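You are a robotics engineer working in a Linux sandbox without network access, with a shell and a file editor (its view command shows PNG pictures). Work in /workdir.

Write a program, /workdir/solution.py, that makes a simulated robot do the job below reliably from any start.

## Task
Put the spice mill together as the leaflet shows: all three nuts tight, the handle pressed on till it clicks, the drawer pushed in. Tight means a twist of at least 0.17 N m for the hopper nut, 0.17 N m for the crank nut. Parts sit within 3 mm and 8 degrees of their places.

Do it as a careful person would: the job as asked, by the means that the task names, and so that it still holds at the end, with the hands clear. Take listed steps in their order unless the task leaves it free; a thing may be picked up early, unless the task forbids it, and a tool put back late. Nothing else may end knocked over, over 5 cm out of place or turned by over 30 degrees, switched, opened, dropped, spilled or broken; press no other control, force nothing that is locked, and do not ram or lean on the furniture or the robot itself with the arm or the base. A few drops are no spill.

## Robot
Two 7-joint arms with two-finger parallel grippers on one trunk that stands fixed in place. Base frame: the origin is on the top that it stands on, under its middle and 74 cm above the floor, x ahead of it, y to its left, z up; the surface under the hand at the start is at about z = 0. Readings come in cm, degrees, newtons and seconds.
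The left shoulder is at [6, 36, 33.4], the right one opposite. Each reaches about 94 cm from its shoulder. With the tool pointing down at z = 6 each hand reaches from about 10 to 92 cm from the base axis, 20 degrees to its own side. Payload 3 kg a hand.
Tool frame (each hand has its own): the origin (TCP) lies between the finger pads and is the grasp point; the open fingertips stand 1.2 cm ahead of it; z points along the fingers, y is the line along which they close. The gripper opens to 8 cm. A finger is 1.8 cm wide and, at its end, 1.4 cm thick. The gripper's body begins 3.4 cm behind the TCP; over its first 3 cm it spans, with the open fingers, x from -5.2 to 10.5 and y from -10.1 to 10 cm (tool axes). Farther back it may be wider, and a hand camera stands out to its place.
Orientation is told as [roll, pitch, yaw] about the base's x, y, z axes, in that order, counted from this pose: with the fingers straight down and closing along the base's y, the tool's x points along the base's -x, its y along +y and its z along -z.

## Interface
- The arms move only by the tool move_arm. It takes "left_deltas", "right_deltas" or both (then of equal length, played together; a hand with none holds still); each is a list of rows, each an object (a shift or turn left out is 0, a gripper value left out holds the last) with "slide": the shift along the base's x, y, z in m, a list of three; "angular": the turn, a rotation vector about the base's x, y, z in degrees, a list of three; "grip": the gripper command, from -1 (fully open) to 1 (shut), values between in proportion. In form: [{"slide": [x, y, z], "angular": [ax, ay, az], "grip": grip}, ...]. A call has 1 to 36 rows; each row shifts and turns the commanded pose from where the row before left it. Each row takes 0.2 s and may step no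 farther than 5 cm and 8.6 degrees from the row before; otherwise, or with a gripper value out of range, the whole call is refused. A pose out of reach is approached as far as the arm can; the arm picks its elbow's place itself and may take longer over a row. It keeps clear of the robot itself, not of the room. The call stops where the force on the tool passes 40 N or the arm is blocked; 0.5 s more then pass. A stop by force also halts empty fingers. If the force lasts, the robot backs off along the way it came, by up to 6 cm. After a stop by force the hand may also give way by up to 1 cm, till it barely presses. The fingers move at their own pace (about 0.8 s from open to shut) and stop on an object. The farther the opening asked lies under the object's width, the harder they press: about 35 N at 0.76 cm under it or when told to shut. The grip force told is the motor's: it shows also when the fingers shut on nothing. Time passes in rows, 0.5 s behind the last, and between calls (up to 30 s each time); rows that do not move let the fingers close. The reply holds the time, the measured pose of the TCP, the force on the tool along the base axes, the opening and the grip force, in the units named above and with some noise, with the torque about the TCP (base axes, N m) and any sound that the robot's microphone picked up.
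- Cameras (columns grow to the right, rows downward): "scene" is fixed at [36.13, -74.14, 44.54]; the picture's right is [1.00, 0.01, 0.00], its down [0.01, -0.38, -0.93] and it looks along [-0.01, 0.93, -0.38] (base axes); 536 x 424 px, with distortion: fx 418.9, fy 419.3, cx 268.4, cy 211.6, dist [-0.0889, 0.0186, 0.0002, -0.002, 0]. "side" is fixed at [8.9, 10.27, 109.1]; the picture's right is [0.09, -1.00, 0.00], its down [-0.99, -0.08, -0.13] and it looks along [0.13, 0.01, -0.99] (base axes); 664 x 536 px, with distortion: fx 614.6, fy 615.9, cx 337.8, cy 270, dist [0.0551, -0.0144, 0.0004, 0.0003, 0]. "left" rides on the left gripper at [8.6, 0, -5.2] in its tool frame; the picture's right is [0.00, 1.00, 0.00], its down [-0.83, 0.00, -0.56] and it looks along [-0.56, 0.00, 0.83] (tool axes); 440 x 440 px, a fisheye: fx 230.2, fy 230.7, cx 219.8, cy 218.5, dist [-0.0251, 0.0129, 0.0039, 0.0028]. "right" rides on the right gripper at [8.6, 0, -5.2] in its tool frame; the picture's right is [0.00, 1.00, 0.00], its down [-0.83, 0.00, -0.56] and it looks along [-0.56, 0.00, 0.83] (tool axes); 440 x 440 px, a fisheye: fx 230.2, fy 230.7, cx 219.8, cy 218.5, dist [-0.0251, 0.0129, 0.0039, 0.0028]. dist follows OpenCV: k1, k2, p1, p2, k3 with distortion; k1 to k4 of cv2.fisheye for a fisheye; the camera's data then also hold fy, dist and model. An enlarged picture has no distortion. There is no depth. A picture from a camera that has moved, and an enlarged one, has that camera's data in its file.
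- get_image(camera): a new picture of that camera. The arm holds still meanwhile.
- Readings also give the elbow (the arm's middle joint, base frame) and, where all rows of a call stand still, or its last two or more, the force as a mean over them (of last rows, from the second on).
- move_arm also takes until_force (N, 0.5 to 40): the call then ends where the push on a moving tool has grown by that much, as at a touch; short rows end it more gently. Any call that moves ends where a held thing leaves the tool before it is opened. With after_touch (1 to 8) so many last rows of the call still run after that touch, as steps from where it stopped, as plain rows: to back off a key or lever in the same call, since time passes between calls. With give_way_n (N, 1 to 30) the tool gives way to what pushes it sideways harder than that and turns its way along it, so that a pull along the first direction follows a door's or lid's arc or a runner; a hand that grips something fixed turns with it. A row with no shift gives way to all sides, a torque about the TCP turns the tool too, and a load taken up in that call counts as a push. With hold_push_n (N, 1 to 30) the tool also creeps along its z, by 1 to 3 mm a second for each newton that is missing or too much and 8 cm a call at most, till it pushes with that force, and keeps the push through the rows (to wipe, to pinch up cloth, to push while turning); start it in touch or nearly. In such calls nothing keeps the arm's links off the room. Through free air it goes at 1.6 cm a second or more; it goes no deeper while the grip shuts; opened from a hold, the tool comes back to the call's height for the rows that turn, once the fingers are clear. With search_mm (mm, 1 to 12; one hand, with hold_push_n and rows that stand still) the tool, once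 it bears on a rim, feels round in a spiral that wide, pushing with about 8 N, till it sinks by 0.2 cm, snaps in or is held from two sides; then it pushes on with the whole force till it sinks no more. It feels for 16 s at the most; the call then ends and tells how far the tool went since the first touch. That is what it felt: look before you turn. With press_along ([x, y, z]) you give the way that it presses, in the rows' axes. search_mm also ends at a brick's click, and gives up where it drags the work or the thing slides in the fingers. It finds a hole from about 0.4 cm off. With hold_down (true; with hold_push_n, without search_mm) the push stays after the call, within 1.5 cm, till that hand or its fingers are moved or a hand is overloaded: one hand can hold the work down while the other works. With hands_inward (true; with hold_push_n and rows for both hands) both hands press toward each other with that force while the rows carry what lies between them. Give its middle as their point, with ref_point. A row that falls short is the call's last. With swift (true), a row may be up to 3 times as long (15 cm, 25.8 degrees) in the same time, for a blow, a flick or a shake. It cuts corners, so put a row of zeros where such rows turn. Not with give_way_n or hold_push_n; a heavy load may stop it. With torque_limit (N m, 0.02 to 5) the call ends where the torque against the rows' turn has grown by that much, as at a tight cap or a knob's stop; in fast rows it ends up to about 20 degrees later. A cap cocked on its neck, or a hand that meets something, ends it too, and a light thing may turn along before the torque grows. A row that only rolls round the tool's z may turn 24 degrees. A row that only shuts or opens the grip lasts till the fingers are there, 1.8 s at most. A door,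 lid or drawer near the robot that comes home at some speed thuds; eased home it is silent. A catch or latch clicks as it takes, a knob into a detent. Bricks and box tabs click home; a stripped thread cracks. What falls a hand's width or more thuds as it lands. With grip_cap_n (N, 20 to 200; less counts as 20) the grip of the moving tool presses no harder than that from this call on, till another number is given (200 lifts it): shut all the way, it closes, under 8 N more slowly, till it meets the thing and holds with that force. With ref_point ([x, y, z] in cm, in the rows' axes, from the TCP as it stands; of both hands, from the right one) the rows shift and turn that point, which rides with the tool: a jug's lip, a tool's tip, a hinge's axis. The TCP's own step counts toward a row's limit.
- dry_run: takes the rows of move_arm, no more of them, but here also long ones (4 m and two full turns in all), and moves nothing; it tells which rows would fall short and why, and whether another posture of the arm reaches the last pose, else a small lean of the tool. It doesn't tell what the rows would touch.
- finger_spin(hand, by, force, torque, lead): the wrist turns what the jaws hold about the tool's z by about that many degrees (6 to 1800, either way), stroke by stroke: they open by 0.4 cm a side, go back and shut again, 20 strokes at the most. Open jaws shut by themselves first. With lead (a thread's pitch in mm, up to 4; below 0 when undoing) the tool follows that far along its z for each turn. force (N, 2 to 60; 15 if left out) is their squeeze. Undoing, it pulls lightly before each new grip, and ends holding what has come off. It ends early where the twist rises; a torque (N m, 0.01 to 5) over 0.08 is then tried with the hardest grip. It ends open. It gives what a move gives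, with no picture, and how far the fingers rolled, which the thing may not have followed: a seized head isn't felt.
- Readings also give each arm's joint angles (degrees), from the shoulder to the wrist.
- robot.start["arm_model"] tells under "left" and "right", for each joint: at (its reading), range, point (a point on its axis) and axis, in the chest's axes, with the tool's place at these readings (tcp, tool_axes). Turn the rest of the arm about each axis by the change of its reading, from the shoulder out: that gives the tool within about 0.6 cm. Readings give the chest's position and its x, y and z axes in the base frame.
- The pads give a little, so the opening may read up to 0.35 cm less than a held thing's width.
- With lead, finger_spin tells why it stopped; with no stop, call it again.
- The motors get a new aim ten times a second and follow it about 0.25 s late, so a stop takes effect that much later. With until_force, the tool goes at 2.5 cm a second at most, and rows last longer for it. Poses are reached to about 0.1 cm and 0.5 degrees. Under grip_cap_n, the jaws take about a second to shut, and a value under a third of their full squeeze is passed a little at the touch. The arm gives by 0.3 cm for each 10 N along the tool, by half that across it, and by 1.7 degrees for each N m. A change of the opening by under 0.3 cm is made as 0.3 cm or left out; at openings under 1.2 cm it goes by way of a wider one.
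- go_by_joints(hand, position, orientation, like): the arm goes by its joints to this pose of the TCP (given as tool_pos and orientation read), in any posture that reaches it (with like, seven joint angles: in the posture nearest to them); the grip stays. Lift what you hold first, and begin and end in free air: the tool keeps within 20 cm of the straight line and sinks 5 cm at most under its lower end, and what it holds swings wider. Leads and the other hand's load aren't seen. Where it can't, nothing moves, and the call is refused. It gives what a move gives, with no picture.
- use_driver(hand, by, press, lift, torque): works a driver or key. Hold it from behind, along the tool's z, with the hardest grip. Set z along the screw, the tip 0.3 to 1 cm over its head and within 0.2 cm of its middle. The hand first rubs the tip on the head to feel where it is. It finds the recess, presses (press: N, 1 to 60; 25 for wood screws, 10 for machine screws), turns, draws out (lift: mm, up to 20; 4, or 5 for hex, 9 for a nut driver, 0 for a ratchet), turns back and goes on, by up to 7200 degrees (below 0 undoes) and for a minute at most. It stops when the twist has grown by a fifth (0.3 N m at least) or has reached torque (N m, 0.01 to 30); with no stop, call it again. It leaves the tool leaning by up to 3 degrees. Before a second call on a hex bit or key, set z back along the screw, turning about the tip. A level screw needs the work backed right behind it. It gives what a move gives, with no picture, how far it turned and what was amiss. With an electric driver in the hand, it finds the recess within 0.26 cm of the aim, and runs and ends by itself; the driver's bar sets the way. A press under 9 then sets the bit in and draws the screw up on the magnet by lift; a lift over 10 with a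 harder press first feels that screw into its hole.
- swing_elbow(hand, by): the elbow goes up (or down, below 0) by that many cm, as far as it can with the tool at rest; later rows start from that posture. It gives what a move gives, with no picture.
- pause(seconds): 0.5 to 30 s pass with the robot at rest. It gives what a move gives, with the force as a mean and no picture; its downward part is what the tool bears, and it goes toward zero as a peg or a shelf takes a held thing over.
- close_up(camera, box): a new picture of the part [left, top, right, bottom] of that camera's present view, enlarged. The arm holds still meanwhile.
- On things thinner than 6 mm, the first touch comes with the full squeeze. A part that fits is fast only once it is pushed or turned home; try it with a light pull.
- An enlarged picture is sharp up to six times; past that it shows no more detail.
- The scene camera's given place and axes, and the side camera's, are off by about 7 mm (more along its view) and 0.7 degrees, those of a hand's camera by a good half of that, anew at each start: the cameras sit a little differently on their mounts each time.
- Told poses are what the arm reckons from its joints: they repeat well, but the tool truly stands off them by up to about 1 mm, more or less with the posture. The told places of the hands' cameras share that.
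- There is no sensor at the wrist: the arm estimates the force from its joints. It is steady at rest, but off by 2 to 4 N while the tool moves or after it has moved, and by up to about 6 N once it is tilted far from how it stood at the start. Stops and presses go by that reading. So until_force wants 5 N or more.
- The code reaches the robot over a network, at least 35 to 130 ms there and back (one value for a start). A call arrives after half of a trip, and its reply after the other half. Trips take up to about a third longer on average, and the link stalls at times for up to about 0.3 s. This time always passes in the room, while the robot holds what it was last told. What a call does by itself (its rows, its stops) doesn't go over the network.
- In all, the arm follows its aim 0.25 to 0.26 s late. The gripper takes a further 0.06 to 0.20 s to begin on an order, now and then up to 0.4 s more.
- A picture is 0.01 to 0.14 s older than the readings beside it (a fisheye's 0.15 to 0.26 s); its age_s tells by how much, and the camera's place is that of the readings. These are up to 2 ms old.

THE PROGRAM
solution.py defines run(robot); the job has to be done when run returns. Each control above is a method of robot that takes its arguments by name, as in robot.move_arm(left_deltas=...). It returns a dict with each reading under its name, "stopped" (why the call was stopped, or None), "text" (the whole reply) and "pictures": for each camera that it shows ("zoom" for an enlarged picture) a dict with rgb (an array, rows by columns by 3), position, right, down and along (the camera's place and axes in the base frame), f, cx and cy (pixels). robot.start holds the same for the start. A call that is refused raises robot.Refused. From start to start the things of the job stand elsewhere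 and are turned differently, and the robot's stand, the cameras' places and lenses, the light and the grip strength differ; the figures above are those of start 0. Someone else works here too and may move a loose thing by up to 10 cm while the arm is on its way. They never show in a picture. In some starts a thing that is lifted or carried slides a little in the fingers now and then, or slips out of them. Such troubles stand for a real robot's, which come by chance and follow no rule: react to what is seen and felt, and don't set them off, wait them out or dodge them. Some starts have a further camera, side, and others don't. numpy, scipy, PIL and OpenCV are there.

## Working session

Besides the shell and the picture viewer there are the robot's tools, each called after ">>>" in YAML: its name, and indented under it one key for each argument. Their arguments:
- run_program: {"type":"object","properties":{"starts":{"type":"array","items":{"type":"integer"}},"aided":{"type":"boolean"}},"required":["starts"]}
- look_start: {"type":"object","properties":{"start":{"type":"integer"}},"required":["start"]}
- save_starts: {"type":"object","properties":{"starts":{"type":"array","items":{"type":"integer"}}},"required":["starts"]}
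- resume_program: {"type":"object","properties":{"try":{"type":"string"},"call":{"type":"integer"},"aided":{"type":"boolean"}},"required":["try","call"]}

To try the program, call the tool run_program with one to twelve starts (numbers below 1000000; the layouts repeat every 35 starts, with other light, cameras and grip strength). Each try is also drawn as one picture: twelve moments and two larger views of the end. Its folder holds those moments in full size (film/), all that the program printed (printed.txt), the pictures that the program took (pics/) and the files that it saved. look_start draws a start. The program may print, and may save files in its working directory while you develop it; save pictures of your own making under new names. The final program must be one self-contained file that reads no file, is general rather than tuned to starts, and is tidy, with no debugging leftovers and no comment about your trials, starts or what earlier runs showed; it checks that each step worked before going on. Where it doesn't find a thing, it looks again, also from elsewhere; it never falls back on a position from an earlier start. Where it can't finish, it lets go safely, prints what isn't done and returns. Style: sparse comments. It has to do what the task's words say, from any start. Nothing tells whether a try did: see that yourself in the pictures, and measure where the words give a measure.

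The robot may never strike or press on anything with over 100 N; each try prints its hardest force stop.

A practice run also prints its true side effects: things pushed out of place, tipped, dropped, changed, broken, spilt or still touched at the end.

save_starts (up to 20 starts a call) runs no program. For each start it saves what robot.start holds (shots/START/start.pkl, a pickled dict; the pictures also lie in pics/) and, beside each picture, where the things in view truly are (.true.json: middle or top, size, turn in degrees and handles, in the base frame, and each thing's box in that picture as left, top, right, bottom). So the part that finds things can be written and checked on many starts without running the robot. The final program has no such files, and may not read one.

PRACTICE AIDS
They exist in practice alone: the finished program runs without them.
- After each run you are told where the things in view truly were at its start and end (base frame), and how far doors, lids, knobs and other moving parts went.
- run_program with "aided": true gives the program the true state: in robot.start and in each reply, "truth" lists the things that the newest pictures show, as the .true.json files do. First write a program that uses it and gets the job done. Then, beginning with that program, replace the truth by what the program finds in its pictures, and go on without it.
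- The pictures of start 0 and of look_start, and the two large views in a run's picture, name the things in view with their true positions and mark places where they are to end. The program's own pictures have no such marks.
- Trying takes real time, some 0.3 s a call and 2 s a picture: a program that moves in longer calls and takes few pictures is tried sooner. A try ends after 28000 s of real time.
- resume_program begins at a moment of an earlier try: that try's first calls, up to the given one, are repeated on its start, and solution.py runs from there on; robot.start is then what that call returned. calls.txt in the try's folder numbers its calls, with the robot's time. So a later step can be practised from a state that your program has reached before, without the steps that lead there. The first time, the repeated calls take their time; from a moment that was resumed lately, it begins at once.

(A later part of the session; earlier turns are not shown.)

>>> run_program:
  starts: [39,45,53,54,55,57,62,67,68]
  aided: true

```text
start 39: the program ran to its end; ended at 348 s after 296 calls; force stops 0; side effects: none; picture: runs/050_start39/film.png
truly, at the start (base frame, cm): spice mill case middle [36.2, 0.4, 5.3], turned -88.0 degrees; burr spindle middle [47.9, 12.7, 6.2], turned -89.0 degrees; burr ring middle [34.9, 26.4, 1.2], turned 90.0 degrees; mill hopper middle [23.3, 22.1, 2.3], turned 88.0 degrees; spindle collar middle [47.1, 30.3, 0.6], turned 138.0 degrees; mill crank middle [43.6, -21.3, 1.2], turned -110.0 degrees; mill drawer middle [15.8, -0.7, 1.9], turned -110.0 degrees; hopper nut middle [47.7, -5.4, 0.7], turned -115.0 degrees; hopper nut middle [17.9, -13.8, 0.7], turned -33.0 degrees; crank nut middle [34.5,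 -30.6, 1.0], turned 136.0 degrees; crank handle middle [33.3, -13.0, 1.3], turned 85.0 degrees; spindle holder middle [47.9, 12.7, 0.9], turned -89.0 degrees; mill leaflet middle [61.6, -13.5, 13.3], turned -93.0 degrees
truly, at the end (base frame, cm): spice mill case middle [36.3, 0.4, 5.3], turned -88.0 degrees; burr spindle middle [47.9, 12.7, 6.2], turned -89.0 degrees; burr ring middle [34.9, 26.4, 1.2], turned 90.0 degrees; mill hopper middle [23.3, 22.1, 2.3], turned 88.0 degrees; spindle collar middle [47.1, 30.3, 0.6], turned 138.0 degrees; mill crank middle [43.6, -21.3, 1.2], turned -110.0 degrees; mill drawer middle [34.2, 0.5, 2.9], turned -88.0 degrees; hopper nut middle [47.7, -5.4, 0.7], turned -115.0 degrees; hopper nut middle [17.9, -13.8, 0.7], turned -33.0 degrees; crank nut middle [34.5, -30.6, 1.0], turned 136.0 degrees; crank handle middle [33.3, -13.0, 1.3], turned 85.0 degrees
trying again: the drawer does not go in
the spice mill is together

start 45: the program ran to its end; ended at 226 s after 178 calls; force stops 0; side effects: none; picture: runs/050_start45/film.png
truly, at the start (base frame, cm): spice mill case middle [40.3, -1.8, 5.3], turned 6.0 degrees; burr spindle middle [48.1, 26.9, 6.2], turned -90.0 degrees; burr ring middle [38.1, 15.1, 1.2], turned -43.0 degrees; mill hopper middle [20.8, 24.3, 2.3], turned 73.0 degrees; spindle collar middle [34.3, 41.7, 0.6], turned -74.0 degrees; mill crank middle [24.7, 2.2, 1.2], turned 109.0 degrees; mill drawer middle [37.3, -22.9, 1.9], turned -21.0 degrees; hopper nut middle [25.5, -7.4, 0.7], turned 21.0 degrees; hopper nut middle [39.7, -33.8, 0.7], turned -103.0 degrees; crank nut middle [11.2, 6.6, 1.0], turned 74.0 degrees; crank handle middle [22.8, -23.7, 1.3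], turned -70.0 degrees; mill leaflet middle [64.1, 9.0, 13.3], turned -88.0 degrees; spindle holder middle [48.1, 26.9, 0.9], turned -90.0 degrees
truly, at the end (base frame, cm): spice mill case middle [40.3, -1.7, 5.3], turned 6.0 degrees; burr spindle middle [48.1, 26.9, 6.2], turned -90.0 degrees; burr ring middle [38.1, 15.1, 1.2], turned -43.0 degrees; mill hopper middle [20.8, 24.3, 2.3], turned 73.0 degrees; spindle collar middle [34.3, 41.7, 0.6], turned -74.0 degrees; mill crank middle [24.7, 2.2, 1.2], turned 109.0 degrees; mill drawer middle [40.6, -3.8, 2.9], turned 6.0 degrees; hopper nut middle [25.5, -7.4, 0.7], turned 21.0 degrees; hopper nut middle [39.7, -33.8, 0.7], turned -103.0 degrees; crank nut middle [11.2, 6.6, 1.0], turned 74.0 degrees; crank handle middle [22.8, -23.7, 1.3], turned -70.0 degrees
trying again: the drawer is not home
trying again: the drawer is not home
the spice mill is together

start 53: the program ran to its end; ended at 183 s after 146 calls; force stops 0; side effects: none; picture: runs/050_start53/film.png
truly, at the start (base frame, cm): spice mill case middle [39.4, -2.6, 5.3], turned -96.0 degrees; burr spindle middle [36.2, 16.2, 6.2], turned -88.0 degrees; burr ring middle [47.6, 14.1, 1.2], turned 113.0 degrees; mill hopper middle [19.0, 20.9, 2.3], turned 60.0 degrees; spindle collar middle [44.1, 26.8, 0.6], turned 174.0 degrees; mill crank middle [28.8, -35.9, 1.2], turned 15.0 degrees; mill drawer middle [43.9, -23.3, 1.9], turned 21.0 degrees; hopper nut middle [32.8, -19.4, 0.7], turned 101.0 degrees; hopper nut middle [22.7, -27.3, 0.7], turned 83.0 degrees; crank nut middle [18.0, -42.0, 1.0], turned 37.0 degrees; crank handle middle [24.0, -21.4, 1.3], turned 124.0 degrees; mill leaflet middle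 [63.5, 0.1, 13.3], turned -93.0 degrees; spindle holder middle [36.2, 16.2, 0.9], turned -88.0 degrees
truly, at the end (base frame, cm): spice mill case middle [39.4, -2.6, 5.3], turned -96.0 degrees; burr spindle middle [36.2, 16.2, 6.2], turned -88.0 degrees; burr ring middle [47.6, 14.1, 1.2], turned 113.0 degrees; mill hopper middle [19.0, 20.9, 2.3], turned 60.0 degrees; spindle collar middle [44.1, 26.8, 0.6], turned 174.0 degrees; mill crank middle [28.8, -35.9, 1.2], turned 15.0 degrees; mill drawer middle [37.2, -2.4, 2.9], turned -95.0 degrees; hopper nut middle [32.8, -19.4, 0.7], turned 101.0 degrees; hopper nut middle [22.7, -27.3, 0.7], turned 83.0 degrees; crank nut middle [18.0, -42.0, 1.0], turned 37.0 degrees; crank handle middle [24.0, -21.4, 1.3], turned 124.0 degrees
the spice mill is together

start 54: the program ran to its end; ended at 279 s after 214 calls; force stops 0; side effects: none; picture: runs/050_start54/film.png
truly, at the start (base frame, cm): spice mill case middle [40.0, 7.3, 5.3], turned -77.0 degrees; burr spindle middle [43.6, 23.6, 6.2], turned -68.0 degrees; burr ring middle [12.2, 5.8, 1.2], turned 163.0 degrees; mill hopper middle [23.4, 33.7, 2.3], turned 101.0 degrees; spindle collar middle [59.1, 25.3, 0.6], turned 38.0 degrees; mill crank middle [41.5, -23.8, 1.2], turned 32.0 degrees; mill drawer middle [42.8, -11.5, 1.9], turned -2.0 degrees; hopper nut middle [20.6, -4.8, 0.7], turned 99.0 degrees; hopper nut middle [30.2, -20.5, 0.7], turned 111.0 degrees; crank nut middle [30.4, -9.0, 1.0], turned 76.0 degrees; crank handle middle [10.9, -22.0, 1.3], turned -8.0 degrees; mill leaflet middle [62.5, -1.5, 13.3], turned -87.0 degrees; spindle holder middle [43.6, 23.6, 0.9], turned -68.0 degrees
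truly, at the end (base frame, cm): spice mill case middle [40.0, 7.3, 5.3], turned -77.0 degrees; burr spindle middle [43.6, 23.6, 6.2], turned -68.0 degrees; burr ring middle [12.2, 5.8, 1.2], turned 163.0 degrees; mill hopper middle [23.4, 33.7, 2.3], turned 101.0 degrees; spindle collar middle [59.1, 25.3, 0.6], turned 38.0 degrees; mill crank middle [41.5, -23.8, 1.2], turned 32.0 degrees; mill drawer middle [37.9, 6.7, 2.9], turned -77.0 degrees; hopper nut middle [39.8, 38.0, 0.7], turned 168.0 degrees; hopper nut middle [30.2, -20.5, 0.7], turned 111.0 degrees; crank nut middle [30.4, -9.0, 1.0], turned 76.0 degrees; crank handle middle [10.9, -22.0, 1.3], turned -8.0 degrees
trying again: the fingers missed the hopper nut
the spice mill is together

start 55: the program ran to its end; ended at 175 s after 156 calls; force stops 0; side effects: none; picture: runs/050_start55/film.png
truly, at the start (base frame, cm): spice mill case middle [38.9, -9.4, 5.3], turned -143.0 degrees; burr spindle middle [31.8, 13.2, 6.2], turned -71.0 degrees; burr ring middle [51.5, 30.3, 1.2], turned 28.0 degrees; mill hopper middle [27.5, 31.2, 2.3], turned 82.0 degrees; spindle collar middle [21.2, 7.3, 0.6], turned -127.0 degrees; mill crank middle [21.4, -35.5, 1.2], turned -13.0 degrees; mill drawer middle [31.5, -49.3, 1.9], turned 68.0 degrees; hopper nut middle [19.4, -19.4, 0.7], turned -162.0 degrees; hopper nut middle [18.0, -3.6, 0.7], turned -36.0 degrees; crank nut middle [31.3, -33.1, 1.0], turned -154.0 degrees; crank handle middle [22.3, -28.3, 1.3], turned -5.0 degrees; mill leaflet middle [63.3, -5.3, 13.3], turned -92.0 degrees; spindle holder middle [31.8, 13.2, 0.9], turned -71.0 degrees
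truly, at the end (base frame, cm): spice mill case middle [38.9, -9.5, 5.3], turned -143.0 degrees; burr spindle middle [31.8, 13.2, 6.2], turned -71.0 degrees; burr ring middle [51.5, 30.3, 1.2], turned 28.0 degrees; mill hopper middle [27.5, 31.2, 2.3], turned 82.0 degrees; spindle collar middle [21.2, 7.3, 0.6], turned -127.0 degrees; mill crank middle [21.4, -35.5, 1.2], turned -13.0 degrees; mill drawer middle [37.6, -7.8, 2.9], turned -143.0 degrees; hopper nut middle [19.4, -19.4, 0.7], turned -162.0 degrees; hopper nut middle [18.0, -3.6, 0.7], turned -36.0 degrees; crank nut middle [31.3, -33.1, 1.0], turned -154.0 degrees; crank handle middle [22.3, -28.3, 1.3], turned -5.0 degrees
the spice mill is together

start 57: the program ran to its end; ended at 238 s after 197 calls; force stops 0; side effects: none; picture: runs/050_start57/film.png
truly, at the start (base frame, cm): spice mill case middle [35.8, 0.6, 5.3], turned -96.0 degrees; burr spindle middle [35.0, 19.5, 6.2], turned -121.0 degrees; burr ring middle [26.4, 16.7, 1.2], turned -24.0 degrees; mill hopper middle [13.5, 9.2, 2.3], turned 63.0 degrees; spindle collar middle [49.8, 15.6, 0.6], turned -58.0 degrees; mill crank middle [30.2, -18.2, 1.2], turned 119.0 degrees; mill drawer middle [45.1, -18.8, 1.9], turned -100.0 degrees; hopper nut middle [47.7, -0.7, 0.7], turned -90.0 degrees; hopper nut middle [48.7, -32.5, 0.7], turned 19.0 degrees; crank nut middle [22.1, -7.7, 1.0], turned -137.0 degrees; crank handle middle [5.0, -11.5, 1.3], turned -83.0 degrees; mill leaflet middle [63.9, -6.8, 13.3], turned -88.0 degrees; spindle holder middle [35.0, 19.5, 0.9], turned -121.0 degrees
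truly, at the end (base frame, cm): spice mill case middle [35.8, 0.6, 5.3], turned -96.0 degrees; burr spindle middle [35.0, 19.5, 6.2], turned -121.0 degrees; burr ring middle [26.4, 16.7, 1.2], turned -24.0 degrees; mill hopper middle [34.0, -44.0, 2.3], turned 90.0 degrees; spindle collar middle [49.8, 15.6, 0.6], turned -58.0 degrees; mill crank middle [30.2, -18.2, 1.2], turned 119.0 degrees; mill drawer middle [33.6, 0.7, 2.9], turned -96.0 degrees; hopper nut middle [47.7, -0.7, 0.7], turned -90.0 degrees; hopper nut middle [48.7, -32.5, 0.7], turned 19.0 degrees; crank nut middle [22.1, -7.7, 1.0], turned -137.0 degrees; crank handle middle [5.0, -11.5, 1.3], turned -83.0 degrees
trying again: the drawer is not where it was
the spice mill is together

start 62: the program ran to its end; ended at 234 s after 206 calls; force stops 0; side effects: none; picture: runs/050_start62/film.png
truly, at the start (base frame, cm): spice mill case middle [34.7, -3.0, 5.3], turned -86.0 degrees; burr spindle middle [42.9, 17.7, 6.2], turned -81.0 degrees; burr ring middle [48.6, -1.7, 1.2], turned 85.0 degrees; mill hopper middle [19.7, 15.7, 2.3], turned 165.0 degrees; spindle collar middle [42.7, 42.7, 0.6], turned 112.0 degrees; mill crank middle [14.1, -23.6, 1.2], turned -172.0 degrees; mill drawer middle [17.4, -8.8, 1.9], turned -54.0 degrees; hopper nut middle [19.4, 6.5, 0.7], turned 8.0 degrees; hopper nut middle [39.5, -24.5, 0.7], turned -163.0 degrees; crank nut middle [51.1, -12.6, 1.0], turned 162.0 degrees; crank handle middle [31.7, -20.6, 1.3], turned 43.0 degrees; mill leaflet middle [63.9, -7.5, 13.3], turned -90.0 degrees; spindle holder middle [42.9, 17.7, 0.9], turned -81.0 degrees
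truly, at the end (base frame, cm): spice mill case middle [34.7, -3.0, 5.3], turned -86.0 degrees; burr spindle middle [42.9, 17.7, 6.2], turned -81.0 degrees; burr ring middle [48.6, -1.7, 1.2], turned 85.0 degrees; mill hopper middle [19.7, 15.7, 2.3], turned 165.0 degrees; spindle collar middle [42.7, 42.7, 0.6], turned 112.0 degrees; mill crank middle [14.1, -23.6, 1.2], turned -172.0 degrees; mill drawer middle [32.5, -3.0, 2.9], turned -86.0 degrees; hopper nut middle [19.4, 6.5, 0.7], turned 8.0 degrees; hopper nut middle [39.5, -24.5, 0.7], turned -163.0 degrees; crank nut middle [51.1, -12.6, 1.0], turned 162.0 degrees; crank handle middle [31.7, -20.6, 1.3], turned 43.0 degrees
trying again: the case is not where it was
the spice mill is together

start 67: the program ran to its end; ended at 329 s after 290 calls; force stops 0; side effects: none; picture: runs/050_start67/film.png
truly, at the start (base frame, cm): spice mill case middle [39.1, -4.8, 5.3], turned 15.0 degrees; burr spindle middle [37.2, 16.9, 6.2], turned -68.0 degrees; burr ring middle [25.4, 39.6, 1.2], turned 132.0 degrees; mill hopper middle [20.6, 22.9, 2.3], turned 146.0 degrees; spindle collar middle [38.6, 7.4, 0.6], turned -132.0 degrees; mill crank middle [25.3, -39.5, 1.2], turned -177.0 degrees; mill drawer middle [45.6, -33.7, 1.9], turned 175.0 degrees; hopper nut middle [17.4, 4.8, 0.7], turned -88.0 degrees; hopper nut middle [28.0, 11.7, 0.7], turned -46.0 degrees; crank nut middle [23.8, -2.0, 1.0], turned 28.0 degrees; crank handle middle [47.4, -24.7, 1.3], turned -176.0 degrees; mill leaflet middle [62.5, -14.1, 13.3], turned -90.0 degrees; spindle holder middle [37.2, 16.9, 0.9], turned -68.0 degrees
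truly, at the end (base frame, cm): spice mill case middle [39.1, -4.7, 5.3], turned 15.0 degrees; burr spindle middle [37.2, 16.9, 6.2], turned -68.0 degrees; burr ring middle [25.4, 39.6, 1.2], turned 132.0 degrees; mill hopper middle [20.6, 22.9, 2.3], turned 146.0 degrees; spindle collar middle [38.6, 7.4, 0.6], turned -132.0 degrees; mill crank middle [25.3, -39.5, 1.2], turned -177.0 degrees; mill drawer middle [39.8, -7.3, 2.9], turned 14.0 degrees; hopper nut middle [17.4, 4.8, 0.7], turned -88.0 degrees; hopper nut middle [28.0, 11.7, 0.7], turned -46.0 degrees; crank nut middle [23.8, -2.0, 1.0], turned 28.0 degrees; crank handle middle [47.4, -24.7, 1.3], turned -176.0 degrees
trying again: the drawer does not go in
the spice mill is together

start 68: the program ran to its end; ended at 196 s after 169 calls; force stops 0; side effects: none; picture: runs/050_start68/film.png
truly, at the start (base frame, cm): spice mill case middle [38.1, -2.7, 5.3], turned -85.0 degrees; burr spindle middle [39.2, 17.8, 6.2], turned -100.0 degrees; burr ring middle [38.2, 30.7, 1.2], turned -134.0 degrees; mill hopper middle [20.1, 15.9, 2.3], turned 105.0 degrees; spindle collar middle [50.2, 20.2, 0.6], turned 70.0 degrees; mill crank middle [41.6, -41.1, 1.2], turned 143.0 degrees; mill drawer middle [32.6, -25.2, 1.9], turned 176.0 degrees; hopper nut middle [23.5, -22.1, 0.7], turned 75.0 degrees; hopper nut middle [24.4, -34.9, 0.7], turned -38.0 degrees; crank nut middle [44.1, -23.6, 1.0], turned 55.0 degrees; crank handle middle [19.2, -15.9, 1.3], turned -107.0 degrees; mill leaflet middle [60.5, -4.3, 13.3], turned -92.0 degrees; spindle holder middle [39.2, 17.8, 0.9], turned -100.0 degrees
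truly, at the end (base frame, cm): spice mill case middle [38.1, -2.7, 5.3], turned -85.0 degrees; burr spindle middle [39.2, 17.8, 6.2], turned -100.0 degrees; burr ring middle [38.2, 30.7, 1.2], turned -134.0 degrees; mill hopper middle [20.1, 15.9, 2.3], turned 105.0 degrees; spindle collar middle [50.2, 20.2, 0.6], turned 70.0 degrees; mill crank middle [41.6, -41.1, 1.2], turned 143.0 degrees; mill drawer middle [36.0, -2.8, 2.9], turned -85.0 degrees; hopper nut middle [23.5, -22.1, 0.7], turned 75.0 degrees; hopper nut middle [24.4, -34.9, 0.7], turned -38.0 degrees; crank nut middle [44.1, -23.6, 1.0], turned 55.0 degrees; crank handle middle [19.2, -15.9, 1.3], turned -107.0 degrees
trying again: the case is not where it was
the spice mill is together
```

```bash
cd /workdir; ls runs | tail -12; sed -n '/STEP drawer/,$p' runs/050_start67/log.txt | cut -c1-220 | head -120
```

```text
049_start49
049_start54
049_start57
050_start39
050_start45
050_start53
050_start54
050_start55
050_start57
050_start62
050_start67
050_start68
[91s #82] STEP drawer pushed in
[91s #82] fit plan drawer right 2.48 0.4 [4.03 2.3  2.65] ypr[-90.   0.   0.]
[100s #89] sight drawer 0.73 [ 45.84 -30.35  -0.  ] ypr[175.6   0.    0. ] moved [ 0.14 -0.03 -0.  ] ypr[0. 0. 0.]
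[106s #92] gripped pos[41.64, -32.36, 2.66] o[0.1, -0.1, 85.4] F[-2.2, -1.5, 0.6] M[0.28, -0.34, 0.06] w0.35 g42.9
[108s #95] inspect drawer 0.65 change [-0.01  0.   -0.08] ypr[ 0.1 -0.7 -0.2] err 0.1 tilt 0/1
[114s #98] showing 0.06
[119s #102] sight case 0.84 [39.02 -4.84 -0.03] ypr[15.3  0.   0. ] moved [-0.02  0.01 -0.  ] ypr[0.3 0.  0. ]
[124s #106] inspect drawer 0.72 change [-0.01 -0.13 -0.02] ypr[0. 0. 0.] err 0.1 tilt 0/0
[129s #111] showing 0.014
[130s #113] inspect drawer 0.53 change [-0.2  -0.08  0.05] ypr[0. 0. 0.] err 0.3 tilt 0/0
[131s #114] aligned pos[46.42, -16.65, 3.79] o[0.3, -0.4, -74.9] F[-1.6, -0.3, -2.5] M[0.03, -0.21, 0.16] w0.35 g42.7
[137s #120] move_arm says ["stopped in row 4 (right hand): the force on the tool changed by as much as was asked; the commanded pose now lies on the row's line, as far along as the tool got"]
[137s #120] pecked [0. 0. 0.] 1.9 pos[46.32, -16.59, 3.7] o[0.0, 0.1, -74.9] F[-3.1, 0.0, 3.0] M[0.33, -0.09, 0.06] w0.35 g42.9
[143s #127] move_arm says ["stopped in row 5 (right hand): the force on the tool changed by as much as was asked; the commanded pose now lies on the row's line, as far along as the tool got"]
[143s #127] pecked [ 0.   0.  -0.1] 2.16 pos[46.43, -16.83, 3.59] o[0.2, 0.7, -74.7] F[-0.7, -1.3, -0.7] M[0.22, -0.03, 0.14] w0.35 g42.8
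[149s #134] move_arm says ["stopped in row 3 (right hand): the force on the tool changed by as much as was asked; the commanded pose now lies on the row's line, as far along as the tool got"]
[149s #134] pecked [ 0.11  0.03 -0.1 ] 2.41 pos[46.65, -17.03, 3.66] o[0.3, 0.4, -74.7] F[-3.7, -0.3, 0.4] M[0.21, -0.41, 0.19] w0.35 g42.9
[155s #141] move_arm says ["stopped in row 4 (right hand): the force on the tool changed by as much as was asked; the commanded pose now lies on the row's line, as far along as the tool got"]
[155s #141] pecked [-0.11 -0.03 -0.1 ] 2.71 pos[46.43, -17.4, 3.62] o[0.2, 0.7, -75.1] F[-1.0, -0.7, -0.9] M[0.06, 0.08, -0.01] w0.35 g42.9
[161s #148] move_arm says ["stopped in row 4 (right hand): the force on the tool changed by as much as was asked; the commanded pose now lies on the row's line, as far along as the tool got"]
[161s #148] pecked [ 0.21  0.06 -0.1 ] 3.03 pos[46.9, -17.6, 3.61] o[0.2, 0.7, -74.8] F[-3.3, -2.2, 0.7] M[0.21, -0.21, 0.01] w0.35 g43.0
[167s #155] move_arm says ["stopped in row 4 (right hand): the force on the tool changed by as much as was asked; the commanded pose now lies on the row's line, as far along as the tool got"]
[167s #155] pecked [-0.21 -0.06 -0.1 ] 3.32 pos[46.47, -18.02, 3.65] o[0.3, 0.4, -75.1] F[-1.9, -0.4, -2.6] M[0.07, -0.07, 0.02] w0.35 g43.2
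[172s #161] move_arm says ["stopped in row 4 (right hand): the force on the tool changed by as much as was asked; the commanded pose now lies on the row's line, as far along as the tool got"]
[172s #161] pecked [ 0.32  0.09 -0.1 ] 3.72 pos[47.12, -18.26, 3.54] o[0.1, 0.2, -74.9] F[-2.1, -3.6, 0.1] M[0.32, -0.15, -0.09] w0.35 g43.1
[176s #164] move_arm says ["stopped in row 7 (right hand): the force on the tool changed by as much as was asked; the commanded pose now lies on the row's line, as far along as the tool got"]
[176s #164] pecked [-0.32 -0.09 -0.1 ] 3.72 pos[46.48, -18.43, 3.54] o[0.0, 0.3, -75.0] F[-2.5, -0.7, 0.3] M[0.13, -0.1, 0.1] w0.35 g42.5
[181s #169] move_arm says ["stopped in row 7 (right hand): the force on the tool changed by as much as was asked; the commanded pose now lies on the row's line, as far along as the tool got"]
[181s #169] pecked [ 0.    0.   -0.35] 3.87 pos[46.84, -18.49, 3.32] o[0.0, 0.3, -75.0] F[-2.5, -2.2, -0.3] M[0.14, -0.18, 0.18] w0.35 g42.8
[187s #175] move_arm says ["stopped in row 9 (right hand): the force on the tool changed by as much as was asked; the commanded pose now lies on the row's line, as far along as the tool got"]
[187s #175] pecked [ 0.11  0.03 -0.35] 3.85 pos[46.99, -18.43, 3.29] o[0.0, 0.4, -75.0] F[0.8, -0.9, -1.4] M[-0.02, 0.22, 0.03] w0.35 g42.5
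[193s #181] move_arm says ["stopped in row 7 (right hand): the force on the tool changed by as much as was asked; the commanded pose now lies on the row's line, as far along as the tool got"]
[193s #181] pecked [-0.11 -0.03 -0.35] 3.89 pos[46.77, -18.53, 3.31] o[0.0, 0.1, -74.9] F[-1.3, -1.6, -2.0] M[0.29, -0.25, 0.14] w0.35 g42.1
[199s #187] move_arm says ["stopped in row 8 (right hand): the force on the tool changed by as much as was asked; the commanded pose now lies on the row's line, as far along as the tool got"]
[199s #187] pecked [ 0.21  0.06 -0.35] 3.9 pos[47.08, -18.45, 3.31] o[0.0, 0.2, -75.0] F[-1.8, -2.5, -2.8] M[0.2, -0.13, 0.01] w0.35 g43.5
[206s #194] move_arm says ["stopped in row 6 (right hand): the force on the tool changed by as much as was asked; the commanded pose now lies on the row's line, as far along as the tool got"]
[206s #194] pecked [-0.21 -0.06 -0.35] 3.9 pos[46.69, -18.56, 3.4] o[0.1, 0.0, -74.9] F[-1.5, -4.4, -3.4] M[0.4, 0.03, 0.1] w0.35 g42.9
[209s #197] move_arm says ["stopped in row 6 (right hand): the force on the tool changed by as much as was asked; the commanded pose now lies on the row's line, as far along as the tool got"]
[209s #197] pecked [ 0.32  0.09 -0.35] 3.99 pos[47.29, -18.49, 3.26] o[0.1, -0.2, -74.9] F[-0.9, -2.8, -1.2] M[0.25, -0.06, 0.11] w0.35 g43.0
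[213s #200] move_arm says ["stopped in row 11 (right hand): the force on the tool changed by as much as was asked; the commanded pose now lies on the row's line, as far along as the tool got"]
[213s #200] pecked [-0.32 -0.09 -0.35] 3.87 pos[46.57, -18.56, 3.29] o[0.1, 0.4, -75.0] F[-2.5, -2.7, -0.4] M[0.26, -0.24, 0.1] w0.35 g42.3
[214s #201] FAILED the drawer does not go in
[224s #212] found case 0.8 0.83 True [0.96 0.94 1.  ] RIGHT off 0.2 turned 180 [39. -5.]
[235s #219] inspect drawer 0.65 change [-0.02  0.02  0.08] ypr[0. 0. 0.] err 0.2 tilt 0/0
[240s #221] put pos[45.16, 31.09, 2.67] o[-0.1, 0.0, 149.8] F[-3.5, -1.7, 1.8] M[-0.09, -0.23, 0.11] w0.35 g43.1
[242s #223] fit plan drawer left 1.39 0.4 [-4.03  2.21  2.64] ypr[-90.  15.   0.]
[254s #231] sight drawer 0.65 [45.08 35.82  0.  ] ypr[-120.6    0.     0. ] moved [-0.11 -0.12  0.  ] ypr[-0.6  0.   0. ]
[263s #238] gripped pos[49.06, 38.16, 2.67] o[0.1, 15.1, 149.4] F[-0.4, -0.5, 0.6] M[0.07, -0.01, 0.2] w0.35 g43.2
[265s #241] inspect drawer 0.59 change [ 0.02 -0.02  0.04] ypr[ 0.4 -0.3 -0.4] err 0.3 tilt 0/1
[273s #246] showing 0.42
[273s #247] sight case 0.41 [39.16 -5.29 -0.  ] ypr[19.1  0.   0. ] moved [-0.11 -0.69 -0.  ] ypr[3.9 0.  0. ]
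[273s #248] inspect drawer 0.67 change [-0.01 -0.02  0.05] ypr[0. 0. 0.] err 0.2 tilt 0/0
[277s #252] showing 0.534
[278s #254] sight case 0.41 [39.47 -5.67  0.04] ypr[15.9  0.   0. ] moved [ 0.17 -0.47  0.04] ypr[-3.2  0.   0. ]
[278s #255] inspect drawer 0.68 change [0.01 0.02 0.04] ypr[0. 0. 0.] err 0.2 tilt 0/0
[281s #259] aligned pos[39.28, -19.69, 3.83] o[0.3, 15.3, -74.3] F[1.1, -0.5, 0.5] M[0.03, 0.13, 0.21] w0.35 g42.9
[289s #263] pecked [0. 0. 0.] -0.25 pos[38.64, -17.56, 3.71] o[0.0, 14.8, -74.2] F[1.3, 0.2, 0.2] M[0.16, 0.21, 0.2] w0.35 g43.1
[291s #264] slid [-0.04  0.02  0.01] pos[37.91, -15.3, 3.72] o[0.1, 15.3, -74.2] F[0.7, 0.5, -0.6] M[-0.09, 0.14, 0.23] w0.35 g43.2
[294s #267]   TRUE mill drawer rel [-0.  -8.9  2.8] yaw 1 tilt 3 [0.6, 5.1]
[315s #277] closed 0.5822581542664902 pos[41.9, -14.57, 3.53] o[0.2, -23.2, 121.1] F[-2.0, -4.2, -2.0] M[0.4, 0.01, -0.12] w0.0 g32.9 [ 0.06 -9.8   3.47] ypr[105. -23.   0.]
[321s #282] sight case 0.61 [39.13 -4.88  0.01] ypr[14.4  0.   0. ] moved [-0.11  0.86 -0.03] ypr[-1.6  0.   0. ]
[321s #283] offset drawer 0.69 [-0.02 -0.12  0.08] ypr[-0.6  0.  -0.3]
[321s #284]   TRUE mill drawer rel [ 0.   -2.69  2.9 ] yaw -1 tilt 0 [1.0, 4.9]
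[322s #285] CHECKPOINT 3
```

```bash
cd /workdir; cat src/i_drawer.py
```

```text
# ---------------------------------------------------------------- the drawer

DRAWER_SEAT, DRAWER_OUT, DRAWER_HALF = at(0, FRONT, SILL), 10.2, 5.6


def drawer_fitting(cell):
    way = [(0, -DRAWER_OUT, 3), (0, -DRAWER_OUT, 0.15), (0, -DRAWER_HALF, 0.15)]
    return Fitting(cell.case, [DRAWER_SEAT], (-30, -15, 0, 15, 30, 45), way)


def pressing(point, way, R):
    """The tool's pose with these axes at which the shut fingers, going this way, meet a face at this point."""
    spheres = finger_spheres(0)
    tips = spheres[spheres[:, 2] > -1]
    reach = ((tips[:, :3] - 0.6 * Z) @ R.T @ way + tips[:, 3]).max()
    return frame(point - reach * way - 0.6 * R[:, 2], R)


def plan_closings(cell):
    """Ways to push the drawer home by its knob, as (cost, hand, first pose, last pose, posture).

    Before the robot's stand there may be room only if the fingers start steep and flatten out.
    """
    case = cell.case.pose
    way, knob = case[:3, 1], apply(case @ DRAWER_SEAT, (0, -2.85, 1.92))
    tilts = [(270, 45, 45), (270, 25, 45), (270, 12, 43), (270, 58, 58), (90, 15, 15), (90, 23, 23), (90, 31, 31)]
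    rooms = [(hand, hand.room(0, (cell.parts['drawer'],), alone=True)) for hand in cell.hands]
    for swing, (yaw, *both), (hand, room) in itertools.product((0, -15, 15, -30, 30), tilts, rooms):
        start, T = (pressing(knob - out * way, way, (case @ at(yaw=swing, roll=tilt) @ at(yaw=yaw) @ DOWN)[:3, :3])
                    for out, tilt in zip((DRAWER_HALF + 1.2, 0), both))
        plan = room.follow([shifted(start, 4 * Z), start, shifted(T, 0.2 * way)])
        if plan:
            yield plan[0] + (abs(swing) + np.ptp(both)) / 100, hand, start, T, plan[1][0]


def start_drawer(cell, part):
    """Slides the drawer half way in."""
    empty_hands(cell)
    fitting = drawer_fitting(cell)
    move = fetch(cell, part, fitting)
    hand, way = move.hand, cell.case.pose[:3, 1]
    home = line_up(move, cell.case, fitting.way[1])
    # Held a little low, the drawer's back end slides on the plinth, which is level with the opening's floor.
    tries = [(0, 0)] + [(x, z) for z in (-0.1, -0.35) for x in (0, 0.11, -0.11, 0.22, -0.22, 0.33, -0.33)]
    offsets = [x * cell.case.pose[:3, 0] + z * Z for x, z in tries]
    started = peck_in(hand, shifted(home, (2 - DRAWER_OUT) * way), way, offsets, 0.4)
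    T = shifted(started, (DRAWER_OUT - 2 - DRAWER_HALF) * way)
    hand.touch(T, 0.3, 8)
    log('slid', (hand.pose - T)[:3, 3].round(2), brief(cell.state, hand.name))  #D
    out = DRAWER_HALF + (T - hand.pose)[:3, 3] @ way
    if out > DRAWER_HALF + 0.6:
        raise Failed('the drawer does not go in')
    part.seat = at(y=-out) @ DRAWER_SEAT
    let_go(hand, cell.case.pose @ part.seat, move.width + 1.2, retreat(hand.pose))
    tlog(cell, part)  #D


def fit_drawer(cell, part):
    if part.seat is None:
        start_drawer(cell, part)
    plans = sorted(plan_closings(cell), key=best)
    if not plans:
        raise Failed('no way to push the drawer')
    _, hand, start, T, q = plans[min(part.pushes // 2, len(plans) - 1)]
    way = cell.case.pose[:3, 1]
    part.pushes += 1
    park(hand.other)
    hand.grip(0)
    hand.travel(q, shifted(start, 4 * Z))
    hand.line(start, 1.0)
    hand.touch(blend(start, T, 1.08), 0.2, 11)
    log('closed', (hand.pose - T)[:3, 3] @ way, brief(cell.state, hand.name), fmt(inv(cell.case.pose) @ T @ DOWN))  #D
    part.seat = DRAWER_SEAT
    part.pose = cell.case.pose @ part.seat
    hand.way_out.append(start)
    hand.back_out()
    hand.grip(8)
    sight(hand, cell.case)
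    out = offset_along(hand, part, -way, DRAWER_HALF + 1)
    tlog(cell, part)  #D
    if out > 0.2:
        raise Failed('the drawer is not home')


# ---------------------------------------------------------------- making room round the case

def has_room(cell, pose):
    """Whether the mill can be built and its drawer put in with the case at this pose."""
    if not 25 < pose[0, 3] < 46 or min(norm((pose[:3, 3] - hand.arm.shoulder)[:2]) for hand in cell.hands) < 27:
        return False
    lane = np.concatenate([apply(pose @ at(y=-out) @ DRAWER_SEAT, DRAWER.mesh.points) for out in (3, 7, DRAWER_OUT)])
    if gap(cell.stand + cell.parts['holder'].blocks + cell.parts['leaflet'].blocks, lane) < 3:
        return False
    parts = cell.parts
    cell.parts = {'case': Part(MILL, pose), 'drawer': Part(DRAWER), 'holder': parts['holder'], 'leaflet': parts['leaflet']}
    try:
        fitting = drawer_fitting(cell)
        plans = [hand.room(DRAWER.spread(width), alone=True).follow(way_in(fitting, DRAWER_SEAT, grasp))
                 for hand in cell.hands for grasp, width in grasps(DRAWER, fitting.pitches)]
        return sum(plan[0] < 2.5 for plan in plans if plan) >= 2 and any(plan[0] < 2.5 for plan in plan_closings(cell))
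    finally:
        cell.parts = parts


def swept(route):
    outline = np.concatenate([lifted(oblong(9.5, 6.6), 0.5), lifted(oblong(8.7, 5.5), CASE_TOP)])
    outline = np.linspace(outline, outline[[1, 2, 3, 0, 5, 6, 7, 4]], 12).reshape(-1, 3)
    return np.concatenate([apply(blend(A, B, s), outline) for A, B in zip(route, route[1:])
                           for s in np.linspace(0, 1, int(norm((A - B)[:3, 3]) / 1.5) + 2)])


def plan_room(cell, stuck):
    """The easiest route for the case to a place with room, or None, and the loose parts that lie in its way."""
    start, plans = cell.case.pose, []
    loose = [part for part in cell.loose if part.kind is not SPINDLE and part not in stuck]
    low = [blk for part in (cell.parts['holder'], *stuck) for blk in part.blocks]
    things = [cell.stand + cell.parts['leaflet'].blocks, low] + [part.blocks for part in loose]
    now = np.array([gap(blocks, swept([start, start])) for blocks in things])
    wanted = np.minimum(now - 0.3, [4, 2.3] + [4] * len(loose))
    for shift in grid(26, 2):
        goal = shifted(start, shift)
        if 26 < goal[0, 3] < 45:
            crowded = [gap(blocks, swept([goal, goal])) for blocks in things] < wanted
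            for via in ([], [shifted(start, shift * X)], [shifted(start, shift * Y)]) if not crowded[:2].any() else ():
                route = [start, *via, goal]
                points = swept(route)
                hit = crowded | ([gap(blocks, points) for blocks in things] < np.minimum(wanted, 1.8))
                if not hit[:2].any():
                    length = np.abs(shift).sum() + 1 if via else norm(shift)
                    plans.append((length + 10 * hit.sum(), route, list(itertools.compress(loose, hit[2:]))))
    suits = {}
    for _, route, in_way in sorted(plans, key=best):
        goal = route[-1]
        key = tuple(goal[:2, 3].round(1))
        if key not in suits:
            suits[key] = all(has_room(cell, shifted(goal, error)) for error in (0 * X, X, -X, Y, -Y))
        if suits[key] and plan_drag(cell, route):
            return route, in_way
    return None, []


def plan_drag(cell, route):
    """A hand, its pose on the case and its first posture for drawing the case along this route, or None."""
    plans = []
    for hand, yaw in itertools.product(cell.hands, range(30, 360, 60)):
        hook = at(z=CASE_TOP - 0.15, yaw=yaw) @ DOWN
        poses = [pose @ hook for pose in route]
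        plan = hand.room(1.3, (cell.case,), alone=True).follow([back(poses[0], 6), *poses, back(poses[-1], 6)])
        if plan:
            sideways = max(abs(unit((B - A)[:3, 3]) @ A[:3, 0]) for A, B in zip(poses, poses[1:]))
            plans.append((plan[0] + 3 * sideways ** 2, hand, hook, plan[1][0]))
    return min(plans, key=best, default=None)


def drag_case(cell, route):
    """Draws the bare case along by two fingers in its pocket, lifting them where they begin to wedge it down."""
    _, hand, hook, q = plan_drag(cell, route)
    park(hand.other)
    hand.grip(0)
    hand.travel(q, back(cell.case.pose @ hook, 6))
    sight(hand, cell.case)
    T = cell.case.pose @ hook
    hand.line(back(T, 2.5))
    if hand.touch(T, 0.4, 10) and norm((hand.pose - T)[:3, 3]) > 0.5:
        raise Failed('the fingers do not go into the pocket')
    hand.settle(T)
    hand.grip(1.3)
    hand.way_out = []
    for pose in route[1:]:
        for _ in range(int(norm((pose @ hook - hand.pose)[:2, 3]) * 2) + 4):
            left = (pose @ hook - hand.pose)[:3, 3] * (1, 1, 0)
            if norm(left) < 0.3:
                break
            rise = np.clip(0.025 * (hand.read('force')[2] + 3), -0.1, 0.4) - max(0, (hand.pose - T)[2, 3] - 0.5)
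            hand.play(hand.rows(frame(hand.pose[:3, 3] + unit(left) * min(norm(left), 1) + rise * Z, T[:3, :3]), 0.4))
            log('drag', brief(cell.state, hand.name))  #D
    cell.place(cell.case, shifted(cell.case.pose, (hand.pose - T)[:3, 3] * (1, 1, 0)))
    hand.grip(0)
    hand.play([{'slide': [0, 0, 0.01]}] * 6)
    sight(hand, cell.case, 1.5)


def make_room(cell, case):
    """Moves the case if the drawer would not go in where it stands, as far as that can be done."""
    stuck = []
    for _ in range(12):
        route, in_way = (None, []) if has_room(cell, case.pose) else plan_room(cell, stuck)
        if not route:
            return
        log('room', [T[:2, 3].round().tolist() for T in route], [part.kind.name for part in in_way])  #D
        reserved = [block(blend(A, B, s) @ at(z=5), (9.5, 6.6, 5)) for A, B in zip(route, route[1:]) for s in (0.3, 0.6, 1)]
        if not in_way:
            drag_case(cell, route)
        elif not any(clear(cell, part, reserved) for clear in (put_aside, push_out) for part in in_way):
            stuck += in_way
```

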